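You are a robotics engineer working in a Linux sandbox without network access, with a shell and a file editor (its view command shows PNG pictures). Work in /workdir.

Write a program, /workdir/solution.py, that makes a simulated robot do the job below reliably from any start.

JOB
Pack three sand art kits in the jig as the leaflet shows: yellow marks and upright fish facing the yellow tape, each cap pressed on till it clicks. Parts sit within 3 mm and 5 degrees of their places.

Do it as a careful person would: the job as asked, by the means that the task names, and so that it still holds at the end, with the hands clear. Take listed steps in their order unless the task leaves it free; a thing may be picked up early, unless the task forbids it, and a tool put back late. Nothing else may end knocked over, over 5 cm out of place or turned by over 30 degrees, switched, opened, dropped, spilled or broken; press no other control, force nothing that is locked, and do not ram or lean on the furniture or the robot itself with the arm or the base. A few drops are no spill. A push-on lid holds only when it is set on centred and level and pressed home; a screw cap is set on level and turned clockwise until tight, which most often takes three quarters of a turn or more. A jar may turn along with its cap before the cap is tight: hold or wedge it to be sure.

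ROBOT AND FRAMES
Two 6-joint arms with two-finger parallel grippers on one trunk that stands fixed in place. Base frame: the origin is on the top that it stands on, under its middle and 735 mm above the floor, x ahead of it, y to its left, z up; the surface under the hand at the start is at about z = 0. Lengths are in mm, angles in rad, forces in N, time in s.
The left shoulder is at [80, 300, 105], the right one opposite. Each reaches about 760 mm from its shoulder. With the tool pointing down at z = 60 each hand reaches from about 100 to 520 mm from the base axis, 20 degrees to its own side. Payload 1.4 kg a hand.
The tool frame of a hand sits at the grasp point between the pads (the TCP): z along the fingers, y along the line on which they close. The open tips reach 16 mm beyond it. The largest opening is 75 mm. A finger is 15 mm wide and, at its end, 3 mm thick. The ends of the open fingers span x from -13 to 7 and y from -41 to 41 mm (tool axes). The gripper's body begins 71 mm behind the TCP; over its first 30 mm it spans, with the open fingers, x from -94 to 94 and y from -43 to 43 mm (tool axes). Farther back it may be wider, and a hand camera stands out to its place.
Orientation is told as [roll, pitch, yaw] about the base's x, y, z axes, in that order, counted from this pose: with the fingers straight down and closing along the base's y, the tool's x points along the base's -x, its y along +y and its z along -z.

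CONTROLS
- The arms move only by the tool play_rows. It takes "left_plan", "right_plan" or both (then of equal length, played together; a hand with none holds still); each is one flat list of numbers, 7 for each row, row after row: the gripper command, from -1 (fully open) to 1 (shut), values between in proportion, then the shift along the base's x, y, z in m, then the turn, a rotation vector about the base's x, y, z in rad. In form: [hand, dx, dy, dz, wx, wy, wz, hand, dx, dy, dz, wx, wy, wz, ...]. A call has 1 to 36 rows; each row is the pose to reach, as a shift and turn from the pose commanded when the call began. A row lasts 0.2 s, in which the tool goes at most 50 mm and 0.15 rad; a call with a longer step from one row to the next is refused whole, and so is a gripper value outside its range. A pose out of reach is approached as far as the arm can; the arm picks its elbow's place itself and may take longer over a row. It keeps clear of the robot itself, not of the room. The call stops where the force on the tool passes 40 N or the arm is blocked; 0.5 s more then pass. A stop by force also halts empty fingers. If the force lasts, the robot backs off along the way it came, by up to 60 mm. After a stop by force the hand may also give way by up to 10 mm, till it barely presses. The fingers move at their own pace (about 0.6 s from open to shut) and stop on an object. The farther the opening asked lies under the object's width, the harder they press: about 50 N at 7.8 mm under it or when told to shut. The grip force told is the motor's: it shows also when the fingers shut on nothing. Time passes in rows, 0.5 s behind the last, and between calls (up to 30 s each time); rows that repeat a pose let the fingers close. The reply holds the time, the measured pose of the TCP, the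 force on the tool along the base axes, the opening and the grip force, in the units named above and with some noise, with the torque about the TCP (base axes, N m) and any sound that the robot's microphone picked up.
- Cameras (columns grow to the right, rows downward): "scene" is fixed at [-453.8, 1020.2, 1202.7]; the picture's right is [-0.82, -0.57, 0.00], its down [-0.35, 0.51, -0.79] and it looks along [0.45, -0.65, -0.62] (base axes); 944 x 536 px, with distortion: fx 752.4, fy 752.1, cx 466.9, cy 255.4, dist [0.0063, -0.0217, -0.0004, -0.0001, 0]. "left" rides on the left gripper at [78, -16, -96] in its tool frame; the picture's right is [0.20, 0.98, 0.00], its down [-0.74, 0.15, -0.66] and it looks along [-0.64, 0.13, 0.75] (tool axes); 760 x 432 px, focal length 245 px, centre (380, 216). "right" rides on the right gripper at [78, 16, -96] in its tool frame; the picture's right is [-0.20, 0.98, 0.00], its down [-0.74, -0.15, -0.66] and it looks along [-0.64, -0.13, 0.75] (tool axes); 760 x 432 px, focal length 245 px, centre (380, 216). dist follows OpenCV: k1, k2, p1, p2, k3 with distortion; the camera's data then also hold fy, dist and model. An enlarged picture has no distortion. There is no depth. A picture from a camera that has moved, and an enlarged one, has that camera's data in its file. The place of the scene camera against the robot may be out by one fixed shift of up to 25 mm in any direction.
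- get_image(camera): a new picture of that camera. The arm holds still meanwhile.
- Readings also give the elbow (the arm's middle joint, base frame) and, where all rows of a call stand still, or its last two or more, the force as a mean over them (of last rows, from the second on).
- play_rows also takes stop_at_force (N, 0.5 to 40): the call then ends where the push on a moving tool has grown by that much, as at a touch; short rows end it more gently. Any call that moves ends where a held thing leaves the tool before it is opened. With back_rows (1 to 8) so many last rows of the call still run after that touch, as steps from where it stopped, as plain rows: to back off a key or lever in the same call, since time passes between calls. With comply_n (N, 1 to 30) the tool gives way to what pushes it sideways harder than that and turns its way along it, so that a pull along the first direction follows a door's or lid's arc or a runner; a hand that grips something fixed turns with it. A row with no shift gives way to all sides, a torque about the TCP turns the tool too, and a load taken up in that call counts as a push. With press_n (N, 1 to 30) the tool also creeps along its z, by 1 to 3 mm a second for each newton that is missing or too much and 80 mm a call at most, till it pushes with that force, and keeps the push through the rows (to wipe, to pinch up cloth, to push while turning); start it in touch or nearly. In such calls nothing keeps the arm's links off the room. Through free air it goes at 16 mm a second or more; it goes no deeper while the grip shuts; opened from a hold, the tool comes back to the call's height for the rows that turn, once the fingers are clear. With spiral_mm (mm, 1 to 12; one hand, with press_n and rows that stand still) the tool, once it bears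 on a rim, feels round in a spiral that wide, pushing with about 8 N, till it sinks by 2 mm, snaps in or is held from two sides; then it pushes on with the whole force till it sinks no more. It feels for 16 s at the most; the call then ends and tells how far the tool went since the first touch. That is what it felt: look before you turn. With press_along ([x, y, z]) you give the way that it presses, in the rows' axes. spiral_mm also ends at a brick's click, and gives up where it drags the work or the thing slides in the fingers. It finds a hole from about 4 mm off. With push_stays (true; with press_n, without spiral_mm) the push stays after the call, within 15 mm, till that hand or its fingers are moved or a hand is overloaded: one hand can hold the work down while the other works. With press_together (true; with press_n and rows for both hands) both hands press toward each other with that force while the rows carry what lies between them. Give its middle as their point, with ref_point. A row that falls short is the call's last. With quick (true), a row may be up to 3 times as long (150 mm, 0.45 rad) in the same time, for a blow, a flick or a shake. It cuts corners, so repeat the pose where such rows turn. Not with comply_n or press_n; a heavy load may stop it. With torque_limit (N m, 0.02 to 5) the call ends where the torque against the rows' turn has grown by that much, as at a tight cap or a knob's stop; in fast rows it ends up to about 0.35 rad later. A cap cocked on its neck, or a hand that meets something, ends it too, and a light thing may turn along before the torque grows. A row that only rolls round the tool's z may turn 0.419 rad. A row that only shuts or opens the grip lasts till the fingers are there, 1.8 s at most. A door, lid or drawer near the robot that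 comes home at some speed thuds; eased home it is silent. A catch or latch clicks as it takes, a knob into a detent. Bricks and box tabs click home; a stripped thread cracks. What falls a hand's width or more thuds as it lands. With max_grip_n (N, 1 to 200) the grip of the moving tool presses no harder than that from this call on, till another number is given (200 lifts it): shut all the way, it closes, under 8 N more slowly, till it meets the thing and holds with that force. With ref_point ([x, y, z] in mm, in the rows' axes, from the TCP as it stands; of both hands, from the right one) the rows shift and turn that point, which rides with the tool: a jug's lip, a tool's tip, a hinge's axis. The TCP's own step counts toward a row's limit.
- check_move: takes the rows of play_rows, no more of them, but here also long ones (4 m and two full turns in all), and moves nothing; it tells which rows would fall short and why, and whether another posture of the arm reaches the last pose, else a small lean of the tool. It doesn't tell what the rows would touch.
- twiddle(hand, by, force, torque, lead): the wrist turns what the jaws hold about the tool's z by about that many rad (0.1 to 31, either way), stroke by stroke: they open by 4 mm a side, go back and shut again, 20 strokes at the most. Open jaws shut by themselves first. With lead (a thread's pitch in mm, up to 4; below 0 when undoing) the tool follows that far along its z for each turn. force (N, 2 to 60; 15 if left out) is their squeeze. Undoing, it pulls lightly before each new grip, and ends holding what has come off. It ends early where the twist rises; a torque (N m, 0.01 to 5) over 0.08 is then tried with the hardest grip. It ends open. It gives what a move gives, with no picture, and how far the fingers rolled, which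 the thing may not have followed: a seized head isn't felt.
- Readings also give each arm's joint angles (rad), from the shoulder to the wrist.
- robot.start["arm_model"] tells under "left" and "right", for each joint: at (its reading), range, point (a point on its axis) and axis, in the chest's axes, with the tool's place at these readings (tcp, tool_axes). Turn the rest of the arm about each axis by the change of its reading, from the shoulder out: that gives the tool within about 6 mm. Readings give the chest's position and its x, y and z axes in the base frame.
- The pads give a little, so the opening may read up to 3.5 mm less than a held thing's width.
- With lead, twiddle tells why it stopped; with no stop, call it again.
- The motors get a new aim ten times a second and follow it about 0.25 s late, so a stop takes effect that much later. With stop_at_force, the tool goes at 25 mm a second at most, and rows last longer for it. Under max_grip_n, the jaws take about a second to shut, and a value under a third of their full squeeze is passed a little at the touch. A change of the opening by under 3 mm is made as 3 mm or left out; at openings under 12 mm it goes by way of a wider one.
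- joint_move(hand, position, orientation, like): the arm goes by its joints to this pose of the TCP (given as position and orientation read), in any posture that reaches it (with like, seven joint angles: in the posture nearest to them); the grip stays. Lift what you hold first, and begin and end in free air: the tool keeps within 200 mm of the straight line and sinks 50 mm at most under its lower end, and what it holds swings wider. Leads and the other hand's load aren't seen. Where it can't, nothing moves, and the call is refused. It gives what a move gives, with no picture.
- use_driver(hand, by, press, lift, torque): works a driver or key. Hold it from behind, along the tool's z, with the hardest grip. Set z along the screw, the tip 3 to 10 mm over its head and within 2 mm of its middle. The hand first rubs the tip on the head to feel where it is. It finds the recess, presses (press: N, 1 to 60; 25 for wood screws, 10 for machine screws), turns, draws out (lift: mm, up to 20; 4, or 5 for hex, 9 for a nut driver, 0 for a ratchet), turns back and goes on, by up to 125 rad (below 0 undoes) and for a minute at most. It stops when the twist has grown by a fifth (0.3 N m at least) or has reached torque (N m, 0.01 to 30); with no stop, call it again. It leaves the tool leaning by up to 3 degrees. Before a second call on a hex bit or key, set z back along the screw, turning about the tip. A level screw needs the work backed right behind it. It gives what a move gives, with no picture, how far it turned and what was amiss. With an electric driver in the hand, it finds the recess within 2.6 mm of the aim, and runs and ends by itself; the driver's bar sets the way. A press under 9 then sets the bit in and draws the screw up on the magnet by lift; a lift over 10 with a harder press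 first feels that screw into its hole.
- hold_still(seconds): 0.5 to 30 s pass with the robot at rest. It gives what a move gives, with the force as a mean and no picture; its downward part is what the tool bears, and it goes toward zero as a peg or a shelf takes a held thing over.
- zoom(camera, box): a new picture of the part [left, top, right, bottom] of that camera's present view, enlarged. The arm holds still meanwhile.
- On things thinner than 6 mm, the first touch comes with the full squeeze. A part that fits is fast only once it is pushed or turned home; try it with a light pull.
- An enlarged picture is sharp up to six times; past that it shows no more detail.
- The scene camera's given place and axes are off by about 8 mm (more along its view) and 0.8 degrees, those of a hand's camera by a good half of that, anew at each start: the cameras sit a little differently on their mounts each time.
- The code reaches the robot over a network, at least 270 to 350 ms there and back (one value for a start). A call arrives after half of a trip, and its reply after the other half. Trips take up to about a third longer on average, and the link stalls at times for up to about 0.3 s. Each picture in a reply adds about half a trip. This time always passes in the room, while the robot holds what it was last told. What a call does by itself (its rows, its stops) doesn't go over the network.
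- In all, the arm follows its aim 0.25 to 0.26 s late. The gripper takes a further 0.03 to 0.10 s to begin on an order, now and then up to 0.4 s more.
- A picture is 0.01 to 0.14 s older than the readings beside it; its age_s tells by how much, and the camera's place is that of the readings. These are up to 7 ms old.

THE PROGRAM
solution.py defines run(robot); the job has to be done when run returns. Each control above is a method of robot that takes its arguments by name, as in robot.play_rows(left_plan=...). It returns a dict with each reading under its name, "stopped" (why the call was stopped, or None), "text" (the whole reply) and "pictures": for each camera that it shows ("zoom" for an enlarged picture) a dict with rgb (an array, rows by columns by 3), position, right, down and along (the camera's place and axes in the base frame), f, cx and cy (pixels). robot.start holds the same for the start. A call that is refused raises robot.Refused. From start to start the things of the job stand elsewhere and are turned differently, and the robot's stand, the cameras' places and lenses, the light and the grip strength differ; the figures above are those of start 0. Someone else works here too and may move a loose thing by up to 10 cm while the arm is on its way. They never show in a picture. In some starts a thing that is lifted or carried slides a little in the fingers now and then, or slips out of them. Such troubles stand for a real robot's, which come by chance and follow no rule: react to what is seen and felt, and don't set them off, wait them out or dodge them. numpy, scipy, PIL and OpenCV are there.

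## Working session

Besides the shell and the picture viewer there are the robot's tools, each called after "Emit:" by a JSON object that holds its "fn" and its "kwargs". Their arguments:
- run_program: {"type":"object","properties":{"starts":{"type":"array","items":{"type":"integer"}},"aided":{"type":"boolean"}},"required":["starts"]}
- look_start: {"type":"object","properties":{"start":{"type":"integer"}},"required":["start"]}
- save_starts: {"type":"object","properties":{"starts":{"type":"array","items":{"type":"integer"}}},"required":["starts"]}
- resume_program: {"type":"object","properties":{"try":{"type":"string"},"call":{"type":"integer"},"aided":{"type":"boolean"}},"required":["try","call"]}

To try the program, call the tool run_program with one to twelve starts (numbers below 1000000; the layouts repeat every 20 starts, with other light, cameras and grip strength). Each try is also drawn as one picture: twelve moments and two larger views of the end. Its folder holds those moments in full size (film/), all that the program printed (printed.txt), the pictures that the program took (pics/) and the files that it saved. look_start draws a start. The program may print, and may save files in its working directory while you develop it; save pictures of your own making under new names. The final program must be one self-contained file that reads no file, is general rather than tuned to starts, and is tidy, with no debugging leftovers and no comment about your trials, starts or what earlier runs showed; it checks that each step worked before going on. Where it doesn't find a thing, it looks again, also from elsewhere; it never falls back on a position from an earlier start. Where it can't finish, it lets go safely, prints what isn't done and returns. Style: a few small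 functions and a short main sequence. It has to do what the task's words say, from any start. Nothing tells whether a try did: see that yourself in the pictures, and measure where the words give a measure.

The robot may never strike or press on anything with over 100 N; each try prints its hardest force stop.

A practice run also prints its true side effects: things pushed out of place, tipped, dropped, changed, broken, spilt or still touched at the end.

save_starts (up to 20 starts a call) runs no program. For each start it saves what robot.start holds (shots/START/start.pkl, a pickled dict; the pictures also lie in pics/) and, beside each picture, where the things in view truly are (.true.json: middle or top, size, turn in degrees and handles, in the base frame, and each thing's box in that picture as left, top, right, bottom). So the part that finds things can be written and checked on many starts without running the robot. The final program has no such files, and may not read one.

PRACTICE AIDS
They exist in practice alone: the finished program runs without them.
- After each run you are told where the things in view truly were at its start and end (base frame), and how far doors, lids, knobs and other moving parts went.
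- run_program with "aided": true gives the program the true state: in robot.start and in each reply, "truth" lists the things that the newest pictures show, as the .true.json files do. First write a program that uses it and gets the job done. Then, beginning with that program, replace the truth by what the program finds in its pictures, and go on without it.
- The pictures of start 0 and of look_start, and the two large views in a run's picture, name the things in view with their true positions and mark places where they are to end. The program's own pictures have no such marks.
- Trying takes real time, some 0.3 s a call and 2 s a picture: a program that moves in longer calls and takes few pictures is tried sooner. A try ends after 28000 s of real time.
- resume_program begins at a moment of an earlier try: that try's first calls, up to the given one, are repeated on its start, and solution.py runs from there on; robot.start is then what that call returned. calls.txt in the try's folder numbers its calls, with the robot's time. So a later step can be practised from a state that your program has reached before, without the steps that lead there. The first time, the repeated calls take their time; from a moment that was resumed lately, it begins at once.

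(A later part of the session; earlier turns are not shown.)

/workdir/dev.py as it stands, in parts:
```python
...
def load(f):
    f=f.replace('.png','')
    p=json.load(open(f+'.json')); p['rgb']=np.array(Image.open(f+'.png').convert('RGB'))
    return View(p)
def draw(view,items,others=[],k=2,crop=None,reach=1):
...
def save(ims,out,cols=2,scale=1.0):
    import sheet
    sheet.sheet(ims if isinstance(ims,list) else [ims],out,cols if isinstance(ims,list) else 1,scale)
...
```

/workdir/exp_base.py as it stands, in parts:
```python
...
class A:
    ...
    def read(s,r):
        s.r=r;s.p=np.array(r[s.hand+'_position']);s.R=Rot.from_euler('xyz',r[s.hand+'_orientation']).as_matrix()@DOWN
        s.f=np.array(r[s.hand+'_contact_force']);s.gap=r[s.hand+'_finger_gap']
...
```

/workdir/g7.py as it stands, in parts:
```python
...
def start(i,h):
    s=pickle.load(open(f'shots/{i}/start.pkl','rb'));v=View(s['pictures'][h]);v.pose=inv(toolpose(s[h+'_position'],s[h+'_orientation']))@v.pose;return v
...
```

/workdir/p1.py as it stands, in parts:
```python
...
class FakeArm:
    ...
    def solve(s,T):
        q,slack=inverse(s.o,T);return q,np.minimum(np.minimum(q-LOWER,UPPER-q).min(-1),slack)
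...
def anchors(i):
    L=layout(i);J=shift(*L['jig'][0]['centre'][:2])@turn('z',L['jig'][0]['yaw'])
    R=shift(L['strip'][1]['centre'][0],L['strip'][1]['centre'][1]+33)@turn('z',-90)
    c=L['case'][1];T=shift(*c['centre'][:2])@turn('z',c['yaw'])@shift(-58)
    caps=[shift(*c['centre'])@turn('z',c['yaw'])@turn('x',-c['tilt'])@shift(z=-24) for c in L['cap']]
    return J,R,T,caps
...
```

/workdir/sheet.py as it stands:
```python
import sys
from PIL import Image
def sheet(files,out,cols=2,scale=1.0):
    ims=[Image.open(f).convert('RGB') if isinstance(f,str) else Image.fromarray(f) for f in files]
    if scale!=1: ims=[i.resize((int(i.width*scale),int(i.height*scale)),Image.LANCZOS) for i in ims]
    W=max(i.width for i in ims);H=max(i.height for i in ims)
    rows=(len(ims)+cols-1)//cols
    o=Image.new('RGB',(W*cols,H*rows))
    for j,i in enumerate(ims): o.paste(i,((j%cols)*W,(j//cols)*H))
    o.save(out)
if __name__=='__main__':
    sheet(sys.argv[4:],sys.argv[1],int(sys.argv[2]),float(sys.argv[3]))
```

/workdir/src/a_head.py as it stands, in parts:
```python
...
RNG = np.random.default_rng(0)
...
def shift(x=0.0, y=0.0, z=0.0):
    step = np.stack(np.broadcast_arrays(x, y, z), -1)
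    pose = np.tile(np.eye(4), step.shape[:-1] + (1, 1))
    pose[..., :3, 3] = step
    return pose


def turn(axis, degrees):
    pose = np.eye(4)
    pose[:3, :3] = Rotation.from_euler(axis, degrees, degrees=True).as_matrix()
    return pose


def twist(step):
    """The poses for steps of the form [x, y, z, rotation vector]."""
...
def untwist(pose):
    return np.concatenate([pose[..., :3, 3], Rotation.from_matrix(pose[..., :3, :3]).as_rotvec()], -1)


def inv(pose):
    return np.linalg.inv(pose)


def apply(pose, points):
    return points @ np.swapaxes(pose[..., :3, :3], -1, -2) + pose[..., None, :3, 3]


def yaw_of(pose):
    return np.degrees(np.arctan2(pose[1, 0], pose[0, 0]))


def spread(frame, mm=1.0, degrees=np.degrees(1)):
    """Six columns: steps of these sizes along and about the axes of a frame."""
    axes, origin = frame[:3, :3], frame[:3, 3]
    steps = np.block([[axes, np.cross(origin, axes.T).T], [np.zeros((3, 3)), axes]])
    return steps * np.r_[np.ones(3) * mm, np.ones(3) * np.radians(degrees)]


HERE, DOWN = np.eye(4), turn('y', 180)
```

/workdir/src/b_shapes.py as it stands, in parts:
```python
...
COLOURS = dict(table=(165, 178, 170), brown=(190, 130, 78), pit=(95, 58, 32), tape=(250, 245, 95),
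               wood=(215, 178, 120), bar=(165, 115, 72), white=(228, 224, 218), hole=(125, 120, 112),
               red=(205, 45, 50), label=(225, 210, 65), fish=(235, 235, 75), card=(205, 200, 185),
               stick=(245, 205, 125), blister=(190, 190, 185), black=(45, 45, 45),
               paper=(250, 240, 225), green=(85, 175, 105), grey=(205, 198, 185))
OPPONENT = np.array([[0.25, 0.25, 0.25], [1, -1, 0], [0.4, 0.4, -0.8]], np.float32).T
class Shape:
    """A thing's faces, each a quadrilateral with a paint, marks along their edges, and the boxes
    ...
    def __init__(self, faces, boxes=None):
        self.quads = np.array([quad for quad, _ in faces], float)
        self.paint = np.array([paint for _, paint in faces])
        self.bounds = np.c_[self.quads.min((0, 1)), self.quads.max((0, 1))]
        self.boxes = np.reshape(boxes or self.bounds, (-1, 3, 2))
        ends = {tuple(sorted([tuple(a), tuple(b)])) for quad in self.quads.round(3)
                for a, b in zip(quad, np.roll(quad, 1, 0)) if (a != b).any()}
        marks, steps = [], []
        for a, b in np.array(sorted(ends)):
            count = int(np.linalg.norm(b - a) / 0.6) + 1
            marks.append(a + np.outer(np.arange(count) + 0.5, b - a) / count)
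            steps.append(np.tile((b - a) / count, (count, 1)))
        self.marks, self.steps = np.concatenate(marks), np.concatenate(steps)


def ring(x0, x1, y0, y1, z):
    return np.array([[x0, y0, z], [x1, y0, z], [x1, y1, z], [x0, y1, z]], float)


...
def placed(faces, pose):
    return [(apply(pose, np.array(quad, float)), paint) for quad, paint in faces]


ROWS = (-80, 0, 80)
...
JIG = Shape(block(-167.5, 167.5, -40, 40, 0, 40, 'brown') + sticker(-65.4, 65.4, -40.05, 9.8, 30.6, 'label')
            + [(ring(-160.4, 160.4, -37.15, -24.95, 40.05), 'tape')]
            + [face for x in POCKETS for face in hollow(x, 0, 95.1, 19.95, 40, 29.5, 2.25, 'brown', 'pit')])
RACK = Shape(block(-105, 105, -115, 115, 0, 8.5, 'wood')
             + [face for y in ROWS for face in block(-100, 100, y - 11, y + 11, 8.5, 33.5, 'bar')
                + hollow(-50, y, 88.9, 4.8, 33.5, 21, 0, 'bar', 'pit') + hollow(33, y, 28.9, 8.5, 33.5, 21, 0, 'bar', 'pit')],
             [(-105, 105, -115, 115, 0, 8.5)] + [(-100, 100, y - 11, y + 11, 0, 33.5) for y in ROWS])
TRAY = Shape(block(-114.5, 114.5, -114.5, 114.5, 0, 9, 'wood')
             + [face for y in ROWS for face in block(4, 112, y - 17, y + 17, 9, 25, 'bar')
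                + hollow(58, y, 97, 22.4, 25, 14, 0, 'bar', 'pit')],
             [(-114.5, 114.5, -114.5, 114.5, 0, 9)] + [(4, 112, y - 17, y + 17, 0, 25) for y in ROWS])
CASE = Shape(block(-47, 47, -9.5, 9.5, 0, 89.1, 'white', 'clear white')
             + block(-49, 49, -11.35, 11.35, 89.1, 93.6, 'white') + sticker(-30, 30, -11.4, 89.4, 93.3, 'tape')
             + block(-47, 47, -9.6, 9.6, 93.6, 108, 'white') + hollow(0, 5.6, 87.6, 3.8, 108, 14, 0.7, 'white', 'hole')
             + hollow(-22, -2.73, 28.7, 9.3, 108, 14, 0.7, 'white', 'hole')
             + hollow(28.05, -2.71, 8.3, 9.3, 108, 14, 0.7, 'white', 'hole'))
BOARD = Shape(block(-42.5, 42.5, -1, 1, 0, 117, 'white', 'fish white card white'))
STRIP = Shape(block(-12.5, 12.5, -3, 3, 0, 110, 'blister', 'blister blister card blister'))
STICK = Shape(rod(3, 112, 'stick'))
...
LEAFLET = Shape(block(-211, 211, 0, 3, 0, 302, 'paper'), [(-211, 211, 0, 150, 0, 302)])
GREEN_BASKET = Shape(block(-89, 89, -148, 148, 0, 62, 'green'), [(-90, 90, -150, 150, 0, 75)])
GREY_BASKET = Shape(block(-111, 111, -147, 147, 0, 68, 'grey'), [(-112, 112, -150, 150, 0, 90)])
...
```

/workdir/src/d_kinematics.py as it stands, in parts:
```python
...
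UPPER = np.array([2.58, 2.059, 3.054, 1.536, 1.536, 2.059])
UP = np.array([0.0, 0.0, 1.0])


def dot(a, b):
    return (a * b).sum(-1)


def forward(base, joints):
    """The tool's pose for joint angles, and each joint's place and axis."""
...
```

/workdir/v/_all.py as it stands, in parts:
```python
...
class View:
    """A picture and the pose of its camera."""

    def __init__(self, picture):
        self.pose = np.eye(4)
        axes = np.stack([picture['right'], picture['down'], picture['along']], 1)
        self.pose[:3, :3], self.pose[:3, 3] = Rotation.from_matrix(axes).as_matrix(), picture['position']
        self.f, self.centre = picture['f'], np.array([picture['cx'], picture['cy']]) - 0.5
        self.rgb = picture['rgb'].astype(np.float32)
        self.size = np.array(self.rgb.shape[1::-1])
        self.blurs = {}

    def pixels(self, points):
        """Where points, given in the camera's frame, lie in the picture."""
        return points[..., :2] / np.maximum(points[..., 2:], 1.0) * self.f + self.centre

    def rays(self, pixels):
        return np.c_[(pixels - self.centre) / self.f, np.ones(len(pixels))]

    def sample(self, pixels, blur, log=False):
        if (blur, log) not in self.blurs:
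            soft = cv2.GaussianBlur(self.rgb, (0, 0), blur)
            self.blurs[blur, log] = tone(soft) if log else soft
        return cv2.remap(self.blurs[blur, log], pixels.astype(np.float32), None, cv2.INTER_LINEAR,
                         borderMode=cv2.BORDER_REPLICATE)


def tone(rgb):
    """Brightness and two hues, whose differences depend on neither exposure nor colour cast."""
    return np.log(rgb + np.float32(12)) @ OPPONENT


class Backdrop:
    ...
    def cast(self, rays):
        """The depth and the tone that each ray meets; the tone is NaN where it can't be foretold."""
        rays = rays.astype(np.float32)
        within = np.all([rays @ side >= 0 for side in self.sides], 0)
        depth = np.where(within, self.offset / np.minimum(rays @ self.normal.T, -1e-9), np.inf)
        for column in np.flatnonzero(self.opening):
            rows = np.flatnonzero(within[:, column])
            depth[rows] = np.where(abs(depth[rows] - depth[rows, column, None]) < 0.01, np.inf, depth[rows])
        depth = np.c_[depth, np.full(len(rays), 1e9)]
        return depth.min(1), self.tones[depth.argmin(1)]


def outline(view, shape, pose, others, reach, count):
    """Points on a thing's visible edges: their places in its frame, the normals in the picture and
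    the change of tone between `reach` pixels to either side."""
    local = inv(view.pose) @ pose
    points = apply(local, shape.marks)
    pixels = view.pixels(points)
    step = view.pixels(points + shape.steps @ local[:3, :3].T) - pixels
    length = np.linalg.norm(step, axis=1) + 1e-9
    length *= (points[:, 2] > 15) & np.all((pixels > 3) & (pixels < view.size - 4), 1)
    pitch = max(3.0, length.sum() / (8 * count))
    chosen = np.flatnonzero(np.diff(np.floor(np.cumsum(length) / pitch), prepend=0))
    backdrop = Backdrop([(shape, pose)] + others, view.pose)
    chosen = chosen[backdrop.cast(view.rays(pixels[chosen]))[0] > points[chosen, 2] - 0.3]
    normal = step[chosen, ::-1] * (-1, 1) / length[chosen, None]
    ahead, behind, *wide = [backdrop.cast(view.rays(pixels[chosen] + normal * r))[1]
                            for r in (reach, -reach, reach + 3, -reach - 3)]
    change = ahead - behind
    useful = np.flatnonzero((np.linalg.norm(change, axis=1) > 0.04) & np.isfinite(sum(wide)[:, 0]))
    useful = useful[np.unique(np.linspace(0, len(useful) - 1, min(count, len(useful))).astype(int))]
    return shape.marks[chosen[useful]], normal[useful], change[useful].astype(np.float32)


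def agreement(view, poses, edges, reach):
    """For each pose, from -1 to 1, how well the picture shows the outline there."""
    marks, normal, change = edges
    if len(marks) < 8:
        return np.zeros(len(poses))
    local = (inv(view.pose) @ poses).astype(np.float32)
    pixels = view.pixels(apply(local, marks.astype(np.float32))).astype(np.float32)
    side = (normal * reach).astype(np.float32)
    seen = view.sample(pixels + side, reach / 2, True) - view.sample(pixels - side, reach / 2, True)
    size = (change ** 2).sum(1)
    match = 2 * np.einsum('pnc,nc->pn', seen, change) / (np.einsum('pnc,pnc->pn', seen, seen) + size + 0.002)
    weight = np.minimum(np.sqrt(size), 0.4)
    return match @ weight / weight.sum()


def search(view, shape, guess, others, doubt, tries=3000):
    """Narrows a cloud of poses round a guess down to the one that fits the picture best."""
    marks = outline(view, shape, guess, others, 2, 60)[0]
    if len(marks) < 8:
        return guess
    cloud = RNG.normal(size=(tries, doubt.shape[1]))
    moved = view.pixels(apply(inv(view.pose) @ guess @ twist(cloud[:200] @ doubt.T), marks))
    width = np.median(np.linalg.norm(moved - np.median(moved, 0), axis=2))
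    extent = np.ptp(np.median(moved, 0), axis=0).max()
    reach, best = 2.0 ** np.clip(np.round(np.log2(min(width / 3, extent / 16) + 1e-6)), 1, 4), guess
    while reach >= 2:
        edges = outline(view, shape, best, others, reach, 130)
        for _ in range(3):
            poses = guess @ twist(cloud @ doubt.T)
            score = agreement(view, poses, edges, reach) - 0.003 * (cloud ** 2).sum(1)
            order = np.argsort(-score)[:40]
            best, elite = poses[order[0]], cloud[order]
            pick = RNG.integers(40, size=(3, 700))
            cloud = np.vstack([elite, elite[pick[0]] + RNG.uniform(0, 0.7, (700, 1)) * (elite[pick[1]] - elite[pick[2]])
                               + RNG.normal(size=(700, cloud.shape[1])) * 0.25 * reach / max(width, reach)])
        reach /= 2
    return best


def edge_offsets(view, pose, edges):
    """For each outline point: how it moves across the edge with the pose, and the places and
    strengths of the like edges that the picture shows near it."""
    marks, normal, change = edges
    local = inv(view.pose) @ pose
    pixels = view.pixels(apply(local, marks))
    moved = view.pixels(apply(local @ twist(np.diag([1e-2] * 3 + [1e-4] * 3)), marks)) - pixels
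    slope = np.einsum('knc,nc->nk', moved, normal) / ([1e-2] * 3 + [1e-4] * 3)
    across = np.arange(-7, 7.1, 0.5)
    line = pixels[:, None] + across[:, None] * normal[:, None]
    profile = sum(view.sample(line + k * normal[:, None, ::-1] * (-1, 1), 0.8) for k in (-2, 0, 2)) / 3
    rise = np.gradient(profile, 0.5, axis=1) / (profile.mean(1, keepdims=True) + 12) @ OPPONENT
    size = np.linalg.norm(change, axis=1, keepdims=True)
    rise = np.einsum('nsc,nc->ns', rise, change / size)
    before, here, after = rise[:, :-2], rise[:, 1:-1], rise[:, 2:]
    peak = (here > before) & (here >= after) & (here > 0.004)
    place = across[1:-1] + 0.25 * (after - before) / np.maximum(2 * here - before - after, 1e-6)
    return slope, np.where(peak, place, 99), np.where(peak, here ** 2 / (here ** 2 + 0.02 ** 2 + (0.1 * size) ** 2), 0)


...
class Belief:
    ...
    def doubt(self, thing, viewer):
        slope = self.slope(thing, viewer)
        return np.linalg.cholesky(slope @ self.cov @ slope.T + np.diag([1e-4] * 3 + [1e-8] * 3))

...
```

```bash
cd /workdir && P=runs/006_start10/pics && python sheet.py v/a.png 3 0.85 $P/007_left.png $P/026_right.png $P/035_right.png $P/045_right.png $P/051_right.png $P/059_right.png $P/073_right.png $P/085_right.png $P/105_right.png $P/121_right.png $P/136_left.png $P/154_left.png; tail -c 1500 runs/006_start10/calls.txt; python -c "
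import pickle
s=pickle.load(open('shots/0/start.pkl','rb'))
print({k:(v if k not in ('pictures','text') else '...') for k,v in s.items()})
print({k:{a:(b if a!='rgb' else b.shape) for a,b in v.items()} for k,v in s['pictures'].items()})
"
```

```text
_rows
65 162.0 s play_rows
66 162.3 s get_image
67 162.9 s zoom
68 163.4 s zoom
69 167.7 s play_rows
70 168.0 s zoom
71 176.2 s play_rows
72 177.5 s play_rows
73 178.9 s play_rows
74 187.0 s play_rows
75 188.1 s play_rows
76 190.3 s play_rows
77 191.3 s play_rows
78 192.6 s play_rows
79 194.0 s play_rows
80 196.5 s play_rows
81 203.1 s play_rows
82 204.2 s play_rows
83 204.6 s get_image
84 205.1 s zoom
85 210.1 s play_rows
86 211.4 s play_rows
87 212.8 s play_rows
88 219.9 s play_rows
89 220.9 s play_rows
90 223.6 s play_rows
91 224.6 s play_rows
92 225.9 s play_rows
93 227.1 s play_rows
94 232.0 s play_rows
95 235.8 s play_rows
96 236.9 s play_rows
97 237.2 s get_image
98 237.7 s zoom
99 242.2 s play_rows
100 243.4 s play_rows
101 246.7 s play_rows
102 247.7 s play_rows
103 248.1 s get_image
104 250.5 s play_rows
105 251.6 s play_rows
106 252.8 s play_rows
107 254.0 s play_rows
108 258.7 s play_rows
109 259.7 s play_rows
110 260.1 s get_image
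111 260.6 s zoom
112 261.1 s zoom
113 265.4 s play_rows
114 266.8 s play_rows
115 268.3 s play_rows
116 274.3 s play_rows
117 276.6 s play_rows
118 277.6 s play_rows
119 280.7 s play_rows
120 281.7 s play_rows
121 283.0 s play_rows
122 284.7 s play_rows
123 287.2 s play_rows
124 290.2 s play_rows
125 291.3 s play_rows
126 291.8 s get_image
127 292.4 s zoom
128 296.4 s play_rows
129 303.9 s play_rows
130 304.9 s play_rows
131 309.8 s play_rows
132 310.8 s play_rows
133 311.1 s get_image
134 311.7 s zoom
135 312.2 s zoom
136 312.8 s zoom
{'stopped': None, 'text': '...', 'time': 0.0, 'left_position': [397.0, 296.9, 121.0], 'left_orientation': [-0.004, 0.013, 0.002], 'left_contact_force': [-0.8, 0.2, -0.1], 'left_wrist_torque': [-0.01, 0.0, 0.03], 'left_finger_gap': 74.9, 'left_finger_force': 0.0, 'left_joint angles': [0.007, 0.44, 0.0, 1.306, 1.408, 1.567, 0.007], 'left_elbow': [192.0, 299.0, 344.0], 'right_position': [164.2, -538.5, 127.7], 'right_orientation': [-0.016, -0.003, 0.007], 'right_contact_force': [0.4, -0.4, 0.0], 'right_wrist_torque': [0.0, 0.01, 0.0], 'right_finger_gap': 74.9, 'right_finger_force': 0.0, 'right_joint angles': [-1.011, 0.017, 0.0, 1.796, 1.312, 1.576, -1.018], 'right_elbow': [73.0, -320.7, 368.9], 'chest position': [0.1, -0.2, 105.0], 'chest axes': [[1.0, 0.0, 0.0], [0.0, 1.0, 0.0], [0.0, 0.0, 1.0]], 'pictures': '...', 'arm_model': {'left': {'at': [0.00628, 0.43912, 0.0, 1.30568, 1.40918, 1.56696, 0.00785], 'range': [[-2.58309, 3.01942], [-1.53589, 2.05949], [0.0, 0.0], [0.03491, 3.05433], [-1.53589, 1.53589], [0.03491, 3.10669], [-2.05949, 2.05949]], 'point': [[60.0, 300.0, -40.9], [80.0, 299.9, 0.0], [80.0, 299.9, 0.0], [192.2, 299.2, 239.0], [443.9, 297.6, 255.7], [482.5, 297.4, 181.2], [442.6, 297.5, 146.4]], 'axis': [[0.0, 0.0, -1.0], [0.0062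, 1.0, 0.0], [0.0, 0.0, 0.0], [0.0062, 1.0, 0.0], [0.0062, 1.0, 0.0], [0.9999, -0.0062, -0.0123], [0.0124, 0.0038, 0.9999]], 'slides': [False, False, False, False, False, False, False], 'tcp': [397.0, 296.9, 15.9], 'tool_axes': [[-0.9999, -0.0016, 0.0124], [-0.0017, 1.0, -0.0037], [-0.0124, -0.0038, -0.9999]]}, 'right': {'at': [-1.01055, 0.01745, 0.0, 1.79647, 1.31196, 1.57656, -1.0177], 'range': [[-2.58309, 3.01942], [-1.53589, 2.05949], [0.0, 0.0], [0.03491, 3.05433], [-1.53589, 1.53589], [0.03491, 3.10669], [-2.05949, 2.05949]], 'point': [[60.0, -300.0, -40.9], [70.6, -316.9, 0.0], [70.6, -316.9, 0.0], [73.1, -320.8, 264.0], [207.1, -534.5, 263.2], [228.7, -569.0, 189.9], [207.9, -536.1, 154.0]], 'axis': [[0.0, 0.0, 1.0], [0.8471, 0.5314, 0.0], [0.0, 0.0, 0.0], [0.8471, 0.5314, 0.0], [0.8471, 0.5314, 0.0], [-0.5313, 0.847, -0.0156], [0.0034, -0.0163, -0.9999]], 'slides': [False, False, False, False, False, False, False], 'tcp': [164.3, -538.5, 22.8], 'tool_axes': [[-1.0, -0.0071, -0.0033], [-0.007, 0.9998, -0.0163], [0.0034, -0.0163, -0.9999]]}}}
{'scene': {'position': array([-453.8, 1020.2, 1202.7]), 'right': array([-0.8214, -0.5704,  0.    ]), 'down': array([-0.3518,  0.5066, -0.7871]), 'along': array([ 0.449 , -0.6465, -0.6168]), 'f': 752.4, 'cx': 466.9, 'cy': 255.4, 'fy': 752.1, 'dist': array([ 0.0063, -0.0217, -0.0004, -0.0001,  0.    ]), 'model': 'radial', 'age_s': 0.031, 'rgb': (536, 944, 3)}, 'right': {'position': array([  85.6, -520.6,  223.7]), 'right': array([ 0.1962,  0.9805, -0.0143]), 'down': array([ 0.7371, -0.1378,  0.6616]), 'along': array([ 0.6467, -0.1404, -0.7497]), 'f': 244.8, 'cx': 380.0, 'cy': 216.0, 'age_s': 0.042, 'rgb': (432, 760, 3)}, 'left': {'position': array([319.2, 281.9, 218.2]), 'right': array([-2.046e-01,  9.789e-01, -3.000e-04]), 'down':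 array([0.7463, 0.1562, 0.647 ]), 'along': array([ 0.6334,  0.1321, -0.7625]), 'f': 244.8, 'cx': 380.0, 'cy': 216.0, 'age_s': 0.04, 'rgb': (432, 760, 3)}}
```

View /workdir/v/a.png

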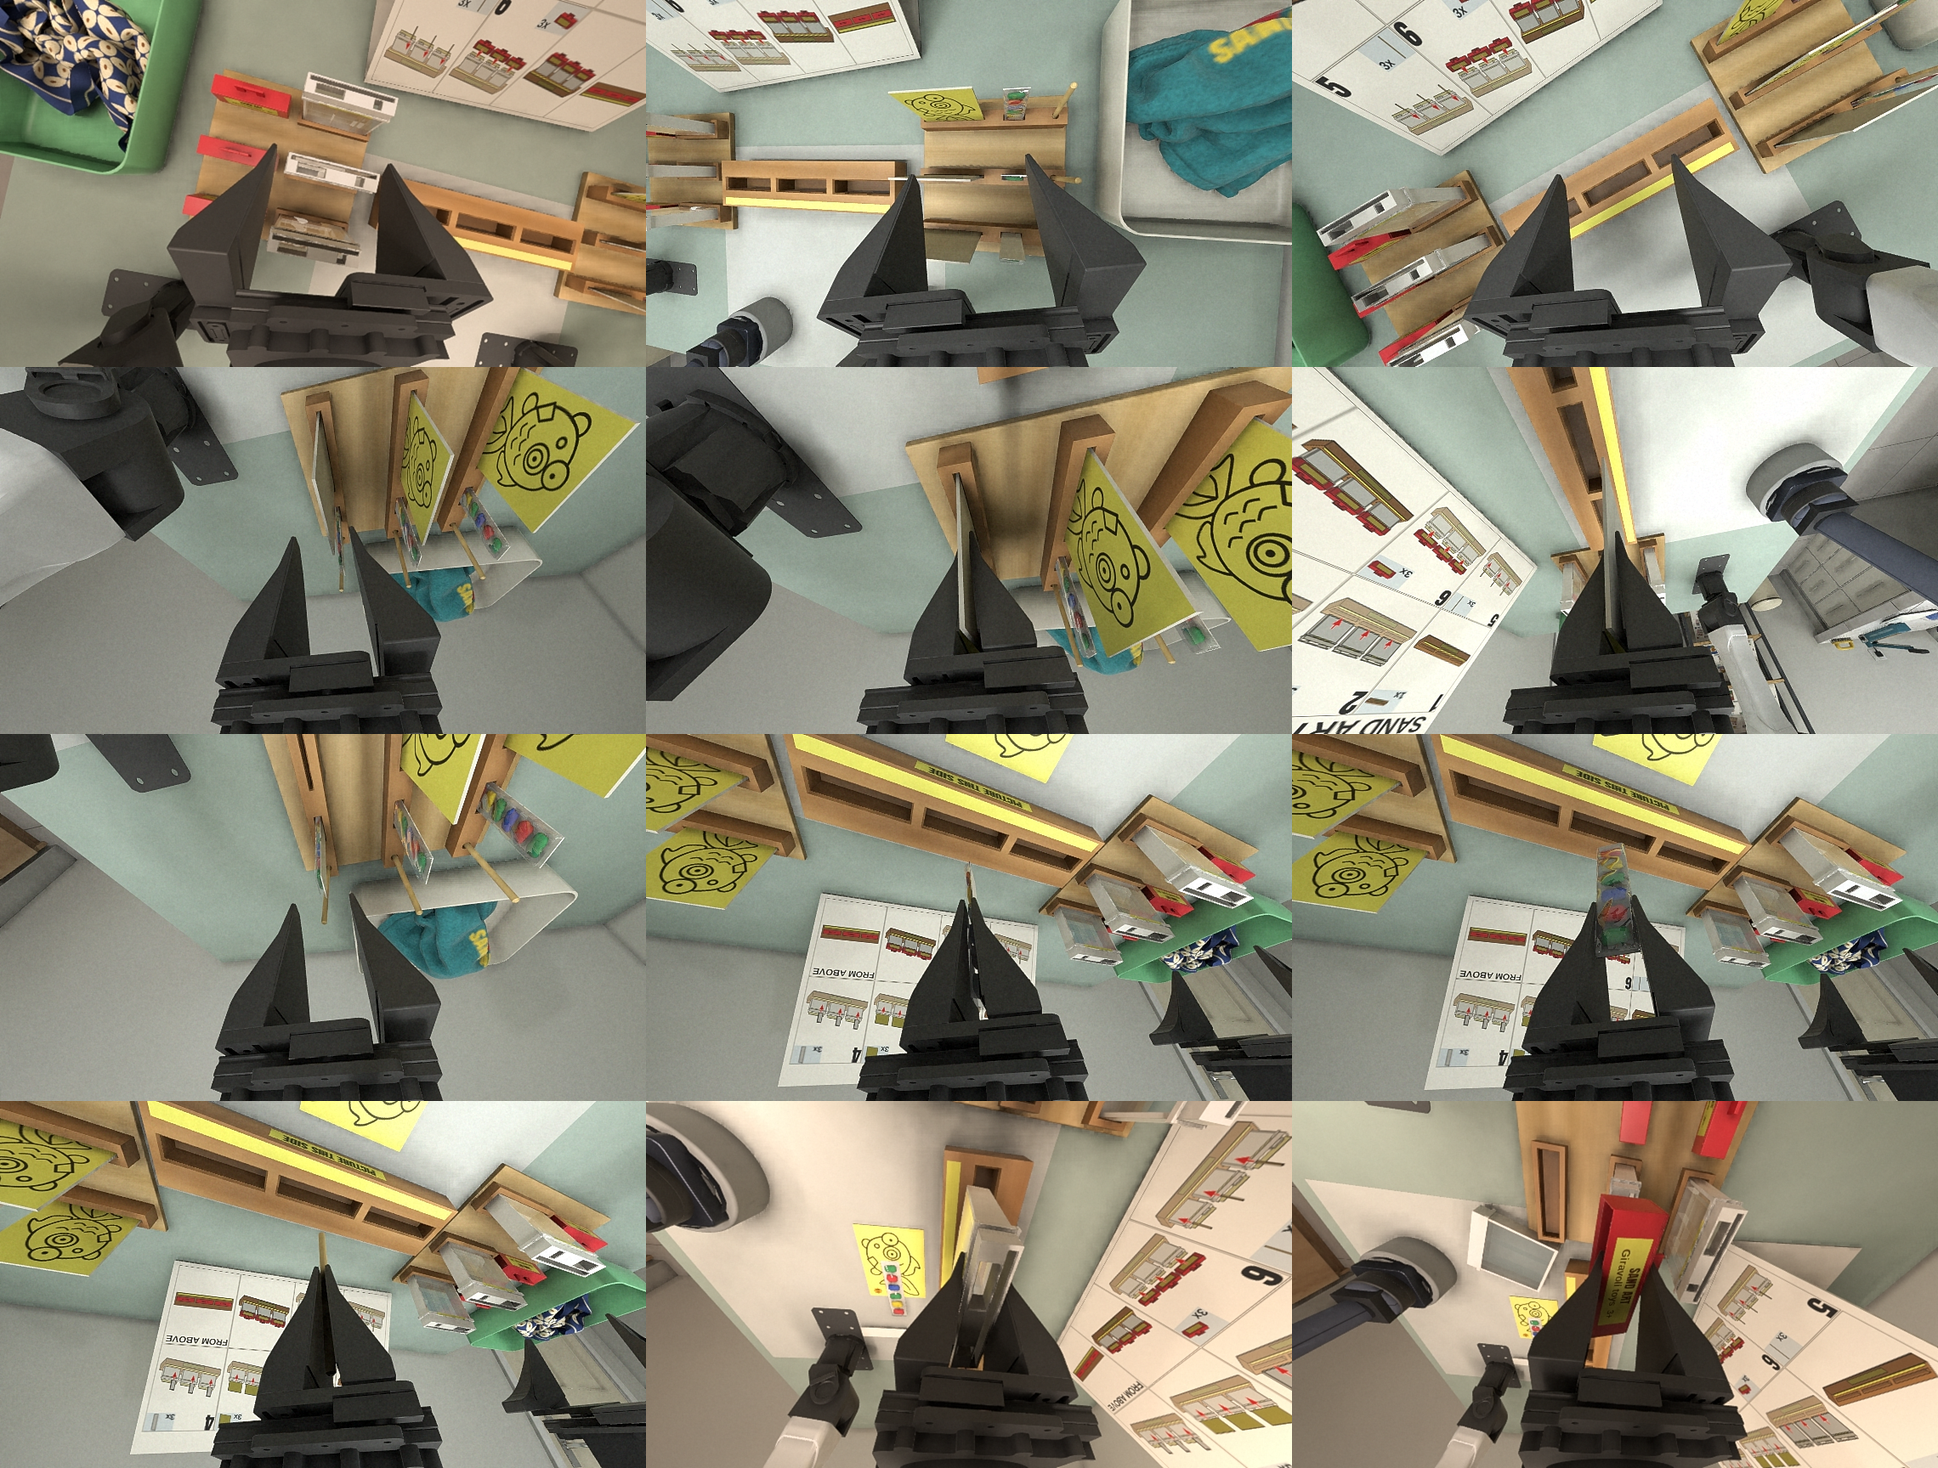

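```bash
cd /workdir && python - <<'E'
import json
for n in ('007_left','008_zoom','010_zoom','089_zoom','000_scene'):
    p=json.load(open(f'runs/006_start10/pics/{n}.json'));print(n,p)
from PIL import Image
for n in ('008_zoom','010_zoom','089_zoom'): print(Image.open(f'runs/006_start10/pics/{n}.png').size)
E
cp -r src v/src_old
cat > src/c_vision.py <<'E'


# ---------------------------------------------------------------- seeing

class View:
    """A picture and the pose of its camera."""

    def __init__(self, picture):
        self.pose = np.eye(4)
        axes = np.stack([picture['right'], picture['down'], picture['along']], 1)
        self.pose[:3, :3], self.pose[:3, 3] = Rotation.from_matrix(axes).as_matrix(), picture['position']
        self.f, self.centre = picture['f'], np.array([picture['cx'], picture['cy']]) - 0.5
        self.rgb = picture['rgb'].astype(np.float32)
        self.size = np.array(self.rgb.shape[1::-1])
        self.blurs = {}

    def pixels(self, points):
        """Where points, given in the camera's frame, lie in the picture."""
        return points[..., :2] / np.maximum(points[..., 2:], 1.0) * self.f + self.centre

    def rays(self, pixels):
        return np.c_[(pixels - self.centre) / self.f, np.ones(len(pixels))]

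    def shows(self, points):
        pixels = self.pixels(points)
        return (points[..., 2] > 15) & np.all((pixels > 3) & (pixels < self.size - 4), -1)

    def sample(self, pixels, blur, log=False):
        if (blur, log) not in self.blurs:
            soft = cv2.GaussianBlur(self.rgb, (0, 0), blur)
            self.blurs[blur, log] = tone(soft) if log else soft
        return cv2.remap(self.blurs[blur, log], pixels.astype(np.float32), None, cv2.INTER_LINEAR,
                         borderMode=cv2.BORDER_REPLICATE)


def tone(rgb):
    """Brightness and two hues, whose differences depend on neither exposure nor colour cast."""
    return np.log(rgb + np.float32(12)) @ OPPONENT


class Backdrop:
    """What a camera should see round some rays, of things that stand on the table."""

    def __init__(self, things, camera, rays, margin):
        quads = np.concatenate([apply(inv(camera) @ pose, shape.quads) for shape, pose in things])
        paint = np.concatenate([shape.paint for shape, _ in things])
        normal = np.cross(quads[:, 2] - quads[:, 0], quads[:, 3] - quads[:, 1])
        normal /= np.linalg.norm(normal, axis=1, keepdims=True)
        offset = dot(normal, quads[:, 0])
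        seen = (offset < 0) & (quads[..., 2].max(1) > 0)
        seen &= (quads[..., :2] > quads[..., 2:] * (rays[:, :2].min(0) - margin)).any(1).all(1)
        seen &= (quads[..., :2] < quads[..., 2:] * (rays[:, :2].max(0) + margin)).any(1).all(1)
        self.sides = np.cross(np.roll(quads, -1, 1), quads)[seen].transpose(1, 2, 0).astype(np.float32)
        self.normal, self.offset = normal[seen].astype(np.float32), offset[seen].astype(np.float32)
        self.opening = paint[seen] == 'opening'
        light = np.where(paint[seen] == 'black', 1, 0.68 + 0.32 * normal[seen] @ camera[2, :3])
        colours = np.array([COLOURS.get(name, (np.nan,) * 3) for name in paint[seen]]).reshape(-1, 3)
        self.tones = tone(np.vstack([colours * light[:, None], COLOURS['table']]))

    def cast(self, rays):
        """The depth and the tone that each ray meets; the tone is NaN where it can't be foretold."""
        rays = rays.astype(np.float32)
        within = np.all([rays @ side >= 0 for side in self.sides], 0)
        depth = np.where(within, self.offset / np.minimum(rays @ self.normal.T, -1e-9), np.inf)
        for column in np.flatnonzero(self.opening):
            rows = np.flatnonzero(within[:, column])
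            level = depth[rows, column, None]
            depth[rows] = np.where((depth[rows] > level - 0.01) & (depth[rows] < level + 0.01), np.inf, depth[rows])
        depth = np.c_[depth, np.full(len(rays), 1e9)]
        return depth.min(1), self.tones[depth.argmin(1)]


def outline(view, shape, pose, others, reach, count):
    """Points on a thing's visible edges: their places in its frame, the normals in the picture and
    the change of tone between `reach` pixels to either side."""
    local = inv(view.pose) @ pose
    points = apply(local, shape.marks)
    pixels = view.pixels(points)
    step = view.pixels(points + shape.steps @ local[:3, :3].T) - pixels
    length = (np.linalg.norm(step, axis=1) + 1e-9) * view.shows(points)
    pitch = max(3.0, length.sum() / (8 * count))
    chosen = np.flatnonzero(np.diff(np.floor(np.cumsum(length) / pitch), prepend=0))
    if not len(chosen):
        return np.zeros((0, 3)), np.zeros((0, 2)), np.zeros((0, 3))
    rays = view.rays(pixels[chosen])
    backdrop = Backdrop([(shape, pose)] + others, view.pose, rays, (reach + 3) / view.f)
    chosen = chosen[backdrop.cast(rays)[0] > points[chosen, 2] - 0.3]
    normal = step[chosen, ::-1] * (-1, 1) / length[chosen, None]
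    ahead, behind, *wide = [backdrop.cast(view.rays(pixels[chosen] + normal * r))[1]
                            for r in (reach, -reach, reach + 3, -reach - 3)]
    change = ahead - behind
    useful = np.flatnonzero((np.linalg.norm(change, axis=1) > 0.04) & np.isfinite(sum(wide)[:, 0]))
    useful = useful[np.unique(np.linspace(0, len(useful) - 1, min(count, len(useful))).astype(int))]
    return shape.marks[chosen[useful]], normal[useful], change[useful].astype(np.float32)


def agreement(view, poses, edges, reach):
    """For each pose, from -1 to 1, how well the picture shows the outline there."""
    marks, normal, change = edges
    if len(marks) < 8:
        return np.zeros(len(poses))
    local = (inv(view.pose) @ poses).astype(np.float32)
    x, y, z = [local[:, row] @ np.c_[marks, np.ones(len(marks))].T.astype(np.float32) for row in range(3)]
    scale = np.float32(view.f) / np.maximum(z, 1)
    ahead, behind = [view.sample(cv2.merge([x * scale + dx, y * scale + dy]), reach / 2, True)
                     for dx, dy in np.float32([view.centre + normal * r for r in (reach, -reach)]).transpose(0, 2, 1)]
    seen = cv2.split(ahead - behind)
    size = dot(change, change)
    match = 2 * sum(a * b for a, b in zip(seen, change.T)) / (sum(a * a for a in seen) + size + 0.002)
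    weight = np.minimum(np.sqrt(size), 0.4)
    return match @ weight / weight.sum()


def search(view, shape, guess, others, doubt):
    """Narrows a cloud of poses round a guess down to the one that fits the picture best."""
    marks = outline(view, shape, guess, others, 2, 60)[0]
    if len(marks) < 8:
        return guess
    cloud = RNG.normal(size=(3000, doubt.shape[1]))
    moved = view.pixels(apply(inv(view.pose) @ guess @ twist(cloud[:200] @ doubt.T), marks))
    width = np.median(np.linalg.norm(moved - np.median(moved, 0), axis=2))
    extent = np.ptp(np.median(moved, 0), axis=0).max()
    reach, best = 2.0 ** np.clip(np.round(np.log2(min(width / 3, extent / 16) + 1e-6)), 1, 4), guess
    while reach >= 2:
        edges = outline(view, shape, best, others, reach, 130)
        for _ in range(3):
            poses = guess @ twist(cloud @ doubt.T)
            score = agreement(view, poses, edges, reach) - 0.003 * dot(cloud, cloud)
            order = np.argsort(-score)[:40]
            best, elite = poses[order[0]], cloud[order]
            pick = RNG.integers(40, size=(3, 700))
            cloud = np.vstack([elite, elite[pick[0]] + RNG.uniform(0, 0.7, (700, 1)) * (elite[pick[1]] - elite[pick[2]])
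                               + RNG.normal(size=(700, cloud.shape[1])) * 0.25 * reach / max(width, reach)])
        reach /= 2
    return best


def edge_offsets(view, pose, edges):
    """For each outline point: how it moves across the edge with the pose, and the places and
    strengths of the like edges that the picture shows near it."""
    marks, normal, change = edges
    local = inv(view.pose) @ pose
    pixels = view.pixels(apply(local, marks))
    moved = view.pixels(apply(local @ twist(np.diag([1e-2] * 3 + [1e-4] * 3)), marks)) - pixels
    slope = np.einsum('knc,nc->nk', moved, normal) / ([1e-2] * 3 + [1e-4] * 3)
    across = np.arange(-7, 7.1, 0.5)
    line = pixels[:, None] + across[:, None] * normal[:, None]
    profile = sum(view.sample(line + k * normal[:, None, ::-1] * (-1, 1), 0.8) for k in (-2, 0, 2)) / 3
    rise = np.gradient(profile, 0.5, axis=1) / (profile.mean(1, keepdims=True) + 12) @ OPPONENT
    size = np.linalg.norm(change, axis=1, keepdims=True)
    rise = np.einsum('nsc,nc->ns', rise, change / size)
    before, here, after = rise[:, :-2], rise[:, 1:-1], rise[:, 2:]
    peak = (here > before) & (here >= after) & (here > 0.004)
    place = across[1:-1] + 0.25 * (after - before) / np.maximum(2 * here - before - after, 1e-6)
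    return slope, np.where(peak, place, 99), np.where(peak, here ** 2 / (here ** 2 + 0.02 ** 2 + (0.1 * size) ** 2), 0)


def refine(views, shape, guess, pose, others, doubt):
    """Fits a thing's edges to a fraction of a pixel, weighed against the guess and its doubt.  Also gives
    what the pictures alone tell of the step from the guess: an information matrix and vector."""
    prior = inv(doubt @ doubt.T + np.diag([1e-6] * 3 + [1e-10] * 3))
    weight, pull = np.zeros((6, 6)), np.zeros(6)
    for widths in ((2.5, 2, 1.5, 1.2), (1.5, 1.2, 1, 0.8, 0.8)):
        found = [(view, outline(view, shape, pose, others, 1, 400)) for view in views]
        found = [edge_offsets(view, pose, edges) for view, edges in found if len(edges[0])]
        if not found:
            break
        slope, place, strength = map(np.concatenate, zip(*found))
        away, step = untwist(inv(guess) @ pose), np.zeros(6)
        for width in np.repeat(widths, 2):
            share = strength * np.exp(-0.5 * ((place - (slope @ step)[:, None]) / width) ** 2)
            total = share.sum(1) + 1e-9
            aim, trust = (share * place).sum(1) / total, total / (total + 0.15) / 2.5 ** 2
            weight, pull = slope.T * trust @ slope, slope.T @ (trust * (aim + slope @ away))
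            step = np.linalg.solve(weight + prior, pull) - away
        pose = pose @ twist(step)
    return pose, weight, pull


def merit(view, shape, pose, others):
    return agreement(view, pose[None], outline(view, shape, pose, others, 2, 300), 2)[0]


def hunt(view, shape, rests, area, others):
    """Poses in which a thing may lie in an area (x0, x1, y0, y1), turned any way, with their merits."""
    size, found = np.ptp(shape.bounds, axis=1).max(), []
    xs, ys = [np.arange(low + (high - low) % size / 2, high + 1, size) for low, high in np.reshape(area, (2, 2))]
    cloud = twist(RNG.uniform(-0.5, 0.5, (2500, 6)) * (size, size, 0, 0, 0, np.radians(30)))
    for x, y, yaw, rest in itertools.product(xs, ys, range(0, 360, 30), rests):
        middle = apply(inv(view.pose), np.array([[x, y, 0]]))
        if view.shows(middle)[0]:
            reach = max(2, round(size / 30 * view.f / middle[0, 2]))
            local = turn('z', yaw) @ rest
            poses = shift(x, y) @ cloud @ local
            scores = agreement(view, poses, outline(view, shape, shift(x, y) @ local, [], reach, 50), reach)
            found.append((scores.max(), poses[scores.argmax()]))
    poses = [search(view, shape, pose, others, spread(inv(pose) @ shift(*pose[:3, 3]), (size / 25, size / 25, 2), (1, 1, 5)))
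             for _, pose in sorted(found, key=lambda pair: -pair[0])[:12]]
    return sorted([(merit(view, shape, pose, others), pose) for pose in poses], key=lambda pair: -pair[0])
E
python - <<'E'
import re
s=open('/workdir/src/a_head.py').read()
s=s.replace('''def apply(pose, points):''','''def dot(a, b):
    return (a * b).sum(-1)


def apply(pose, points):''')
s=s.replace("HERE, DOWN = np.eye(4), turn('y', 180)","HERE, DOWN, UP = np.eye(4), turn('y', 180), np.array([0.0, 0.0, 1.0])")
open('/workdir/src/a_head.py','w').write(s)
s=open('/workdir/src/d_kinematics.py').read()
s=s.replace('''UP = np.array([0.0, 0.0, 1.0])


def dot(a, b):
    return (a * b).sum(-1)
''','')
open('/workdir/src/d_kinematics.py','w').write(s)
s=open('/workdir/src/b_shapes.py').read()
s=s.replace('''        self.quads = np.array([quad for quad, _ in faces], float)
''','''        self.faces, self.quads = faces, np.array([quad for quad, _ in faces], float)
''')
s=s.replace('''

def ring(''','''
    def carrying(self, riders):
        return Shape(self.faces + [face for shape, pose in riders for face in placed(shape.faces, pose)]) if riders else self


def ring(''')
open('/workdir/src/b_shapes.py','w').write(s)
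E
cat > k1.py <<'E'
from dev import *
from p1 import anchors
import sys
def scene(i):
    p=pickle.load(open(f'shots/{i}/start.pkl','rb'))['pictures']['scene'];p=dict(p)
    K=np.array([[p['f'],0,p['cx']-.5],[0,p.get('fy',p['f']),p['cy']-.5],[0,0,1]]);K2=K.copy();K2[1,1]=p['f']
    if 'dist' in p: p['rgb']=cv2.undistort(p['rgb'],K,np.array(p['dist'],float),None,K2)
    return View(p)
RK=RACK.carrying([(s,shift(x,y,12)) for y in ROWS for s,x in((BOARD,-50),(STRIP,33),(STICK,85))])
TR=TRAY.carrying([(CASE,shift(58,y,11)) for y in ROWS])
if __name__=='__main__':
  ims=[]
  for i in map(int,sys.argv[1:]):
    v=scene(i);J,R,T,caps=anchors(i);line=f'{i:2d}';items=[]
    for n,S,A,rest in(('jig',JIG,J,HERE),('rack',RK,R,HERE),('tray',TR,T,HERE),('leaf',LEAFLET,None,turn('x',-30)),('green',GREEN_BASKET,R@shift(-874,74),HERE),('grey',GREY_BASKET,R@shift(247,74),HERE)):
        t0=time.time();c=hunt(v,S,[rest],(100,520,-700,620),[]);s,P=c[0]
        rival=[a for a,Q in c if np.linalg.norm(Q[:3,3]-P[:3,3])>40 or abs((yaw_of(Q)-yaw_of(P)+180)%360-180)>20]
        e=f'{np.linalg.norm(P[:2,3]-A[:2,3]):.0f},{(yaw_of(P)-yaw_of(A)+180)%360-180:.0f}' if A is not None else f'{P[0,3]:.0f},{P[1,3]:.0f},{yaw_of(P):.0f}'
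        line+=f' | {n} {s:.2f}/{max(rival,default=0):.2f} ({e}) {time.time()-t0:.0f}s';items.append((S,P))
    print(line,flush=True);Image.fromarray(draw(v,items,k=1)).save(f'v/s{i}.png')
E
export OMP_NUM_THREADS=1 OPENBLAS_NUM_THREADS=1; (python k1.py 0 1 2 3 4 5 6 7 8 9 > v/o1 2>&1 &  python k1.py 10 11 12 13 14 15 16 17 18 19 > v/o2 2>&1; wait); cat v/o1 v/o2
```

```text
007_left {'position': [275.0, 171.4, 323.0], 'right': [0.2768, -0.9327, 0.2313], 'down': [-0.9609, -0.2702, 0.0601], 'along': [0.0065, -0.2388, -0.9711], 'f': 244.8, 'cx': 380.0, 'cy': 216.0, 'age_s': 0.042}
008_zoom {'position': [275.1, 171.5, 323.0], 'right': [0.277, -0.9327, 0.231], 'down': [-0.9609, -0.2704, 0.0601], 'along': [0.0064, -0.2385, -0.9711], 'f': 489.7, 'cx': 404.0, 'cy': 270.0, 'age_s': 0.048}
010_zoom {'position': [275.1, 171.5, 323.1], 'right': [0.277, -0.9327, 0.231], 'down': [-0.9609, -0.2704, 0.0601], 'along': [0.0064, -0.2385, -0.9711], 'f': 979.4, 'cx': 428.0, 'cy': 324.0, 'age_s': 0.05}
089_zoom {'position': [-305.7, 333.0, 739.1], 'right': [-0.6987, -0.7154, 0.0], 'down': [-0.4356, 0.4255, -0.7932], 'along': [0.5675, -0.5542, -0.6089], 'f': 4264.9, 'cx': 769.1, 'cy': 273.1, 'age_s': 0.023}
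000_scene {'position': [-305.7, 333.0, 739.1], 'right': [-0.6987, -0.7154, 0.0], 'down': [-0.4356, 0.4255, -0.7932], 'along': [0.5675, -0.5542, -0.6089], 'f': 709.2, 'cx': 466.9, 'cy': 255.4, 'fy': 708.9, 'dist': [0.0063, -0.0217, -0.0004, -0.0001, 0], 'model': 'radial', 'age_s': 0.031}
(760, 432)
(760, 432)
(944, 536)
 0 | jig 0.76/0.60 (54,0) 1s | rack 0.58/0.44 (67,1) 2s | tray 0.30/0.29 (40,-0) 2s | leaf 0.51/0.37 (502,-146,-85) 1s | green 0.45/0.45 (44,179) 1s | grey 0.42/0.38 (527,90) 1s
 1 | jig 0.75/0.59 (15,-0) 1s | rack 0.63/0.49 (16,-0) 2s | tray 0.43/0.28 (18,-0) 2s | leaf 0.59/0.46 (426,98,-89) 1s | green 0.45/0.45 (22,0) 1s | grey 0.50/0.45 (516,-120) 1s
 2 | jig 0.82/0.71 (12,-0) 1s | rack 0.61/0.48 (11,0) 2s | tray 0.47/0.24 (14,1) 2s | leaf 0.65/0.35 (513,11,-92) 1s | green 0.25/0.24 (726,-171) 1s | grey 0.39/0.37 (8,-6) 1s
 3 | jig 0.83/0.74 (3,-0) 1s | rack 0.59/0.50 (2,0) 2s | tray 0.36/0.28 (4,-1) 2s | leaf 0.59/0.41 (447,-126,-95) 1s | green 0.46/0.46 (10,-180) 1s | grey 0.44/0.39 (580,-36) 1s
 4 | jig 0.83/0.66 (48,-0) 1s | rack 0.51/0.37 (48,2) 2s | tray 0.36/0.26 (44,0) 2s | leaf 0.56/0.40 (447,-94,-79) 1s | green 0.43/0.42 (49,-180) 1s | grey 0.36/0.35 (1223,-4) 1s
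 5 | jig 0.42/0.39 (17,-0) 1s | rack 0.39/0.36 (29,-0) 2s | tray 0.60/0.33 (18,-1) 2s | leaf 0.35/0.30 (103,-470,129) 1s | green 0.30/0.30 (1522,-92) 1s | grey 0.49/0.49 (220,-72) 1s
 6 | jig 0.85/0.75 (12,-1) 1s | rack 0.59/0.49 (10,1) 2s | tray 0.47/0.28 (14,-0) 2s | leaf 0.57/0.32 (499,-98,-97) 1s | green 0.52/0.49 (19,-1) 1s | grey 0.42/0.42 (541,-13) 1s
 7 | jig 0.84/0.72 (24,0) 1s | rack 0.56/0.41 (26,2) 2s | tray 0.25/0.16 (624,176) 2s | leaf 0.56/0.38 (441,-26,-85) 1s | green 0.25/0.25 (585,-164) 1s | grey 0.42/0.42 (547,-165) 1s
 8 | jig 0.80/0.65 (6,-0) 1s | rack 0.60/0.45 (7,2) 2s | tray 0.31/0.31 (4,-0) 2s | leaf 0.51/0.41 (503,-109,-95) 1s | green 0.24/0.24 (1026,-99) 1s | grey 0.40/0.37 (222,-89) 1s
 9 | jig 0.81/0.71 (26,-0) 1s | rack 0.62/0.52 (25,1) 2s | tray 0.70/0.38 (29,-0) 2s | leaf 0.67/0.43 (431,208,-95) 1s | green 0.24/0.21 (1229,136) 1s | grey 0.40/0.40 (25,-3) 1s
10 | jig 0.83/0.70 (20,-0) 1s | rack 0.50/0.33 (22,1) 2s | tray 0.23/0.19 (61,178) 2s | leaf 0.65/0.41 (444,-95,-87) 1s | green 0.22/0.21 (469,-89) 1s | grey 0.33/0.27 (725,-90) 1s
11 | jig 0.66/0.47 (17,-2) 1s | rack 0.62/0.42 (20,1) 2s | tray 0.35/0.34 (651,178) 2s | leaf 0.56/0.44 (478,-234,-98) 1s | green 0.47/0.46 (10,178) 1s | grey 0.45/0.44 (519,-172) 1s
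12 | jig 0.48/0.46 (40,-0) 1s | rack 0.60/0.49 (40,2) 2s | tray 0.33/0.32 (594,-179) 2s | leaf 0.53/0.45 (446,-200,-98) 1s | green 0.50/0.49 (39,-1) 1s | grey 0.46/0.45 (1355,-179) 1s
13 | jig 0.83/0.74 (22,1) 1s | rack 0.58/0.51 (21,1) 2s | tray 0.51/0.36 (24,1) 2s | leaf 0.69/0.49 (486,-131,-95) 1s | green 0.53/0.53 (24,0) 1s | grey 0.49/0.40 (608,174) 1s
14 | jig 0.46/0.39 (12,2) 1s | rack 0.42/0.25 (16,2) 2s | tray 0.29/0.24 (21,0) 2s | leaf 0.61/0.44 (509,78,-89) 1s | green 0.46/0.46 (23,-0) 1s | grey 0.45/0.44 (512,120) 1s
15 | jig 0.88/0.65 (15,0) 1s | rack 0.58/0.50 (18,1) 2s | tray 0.23/0.21 (640,4) 2s | leaf 0.65/0.37 (460,-242,-93) 1s | green 0.30/0.21 (93,93) 1s | grey 0.47/0.46 (447,-144) 1s
16 | jig 0.87/0.66 (30,1) 1s | rack 0.61/0.51 (38,2) 2s | tray 0.28/0.26 (31,2) 2s | leaf 0.55/0.53 (466,-52,-95) 1s | green 0.40/0.40 (30,1) 1s | grey 0.47/0.47 (604,-167) 1s
17 | jig 0.82/0.66 (25,-1) 1s | rack 0.60/0.47 (25,1) 2s | tray 0.20/0.20 (92,180) 2s | leaf 0.67/0.31 (468,-67,-91) 1s | green 0.45/0.43 (63,-88) 1s | grey 0.37/0.36 (523,-100) 1s
18 | jig 0.85/0.66 (20,-0) 1s | rack 0.58/0.50 (22,1) 2s | tray 0.30/0.28 (614,-180) 2s | leaf 0.57/0.56 (190,-59,9) 1s | green 0.47/0.46 (17,-0) 1s | grey 0.48/0.47 (543,9) 1s
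19 | jig 0.83/0.75 (44,-0) 1s | rack 0.57/0.48 (52,1) 2s | tray 0.33/0.25 (42,-1) 2s | leaf 0.53/0.35 (440,21,-99) 1s | green 0.44/0.43 (40,-1) 1s | grey 0.50/0.49 (637,-6) 1s
```

```bash
cd /workdir && python sheet.py v/a.png 3 0.7 v/s5.png v/s7.png v/s11.png v/s12.png v/s14.png v/s15.png v/s17.png v/s18.png v/s2.png v/s9.png v/s10.png v/s19.png
```

```text
(no output)
```

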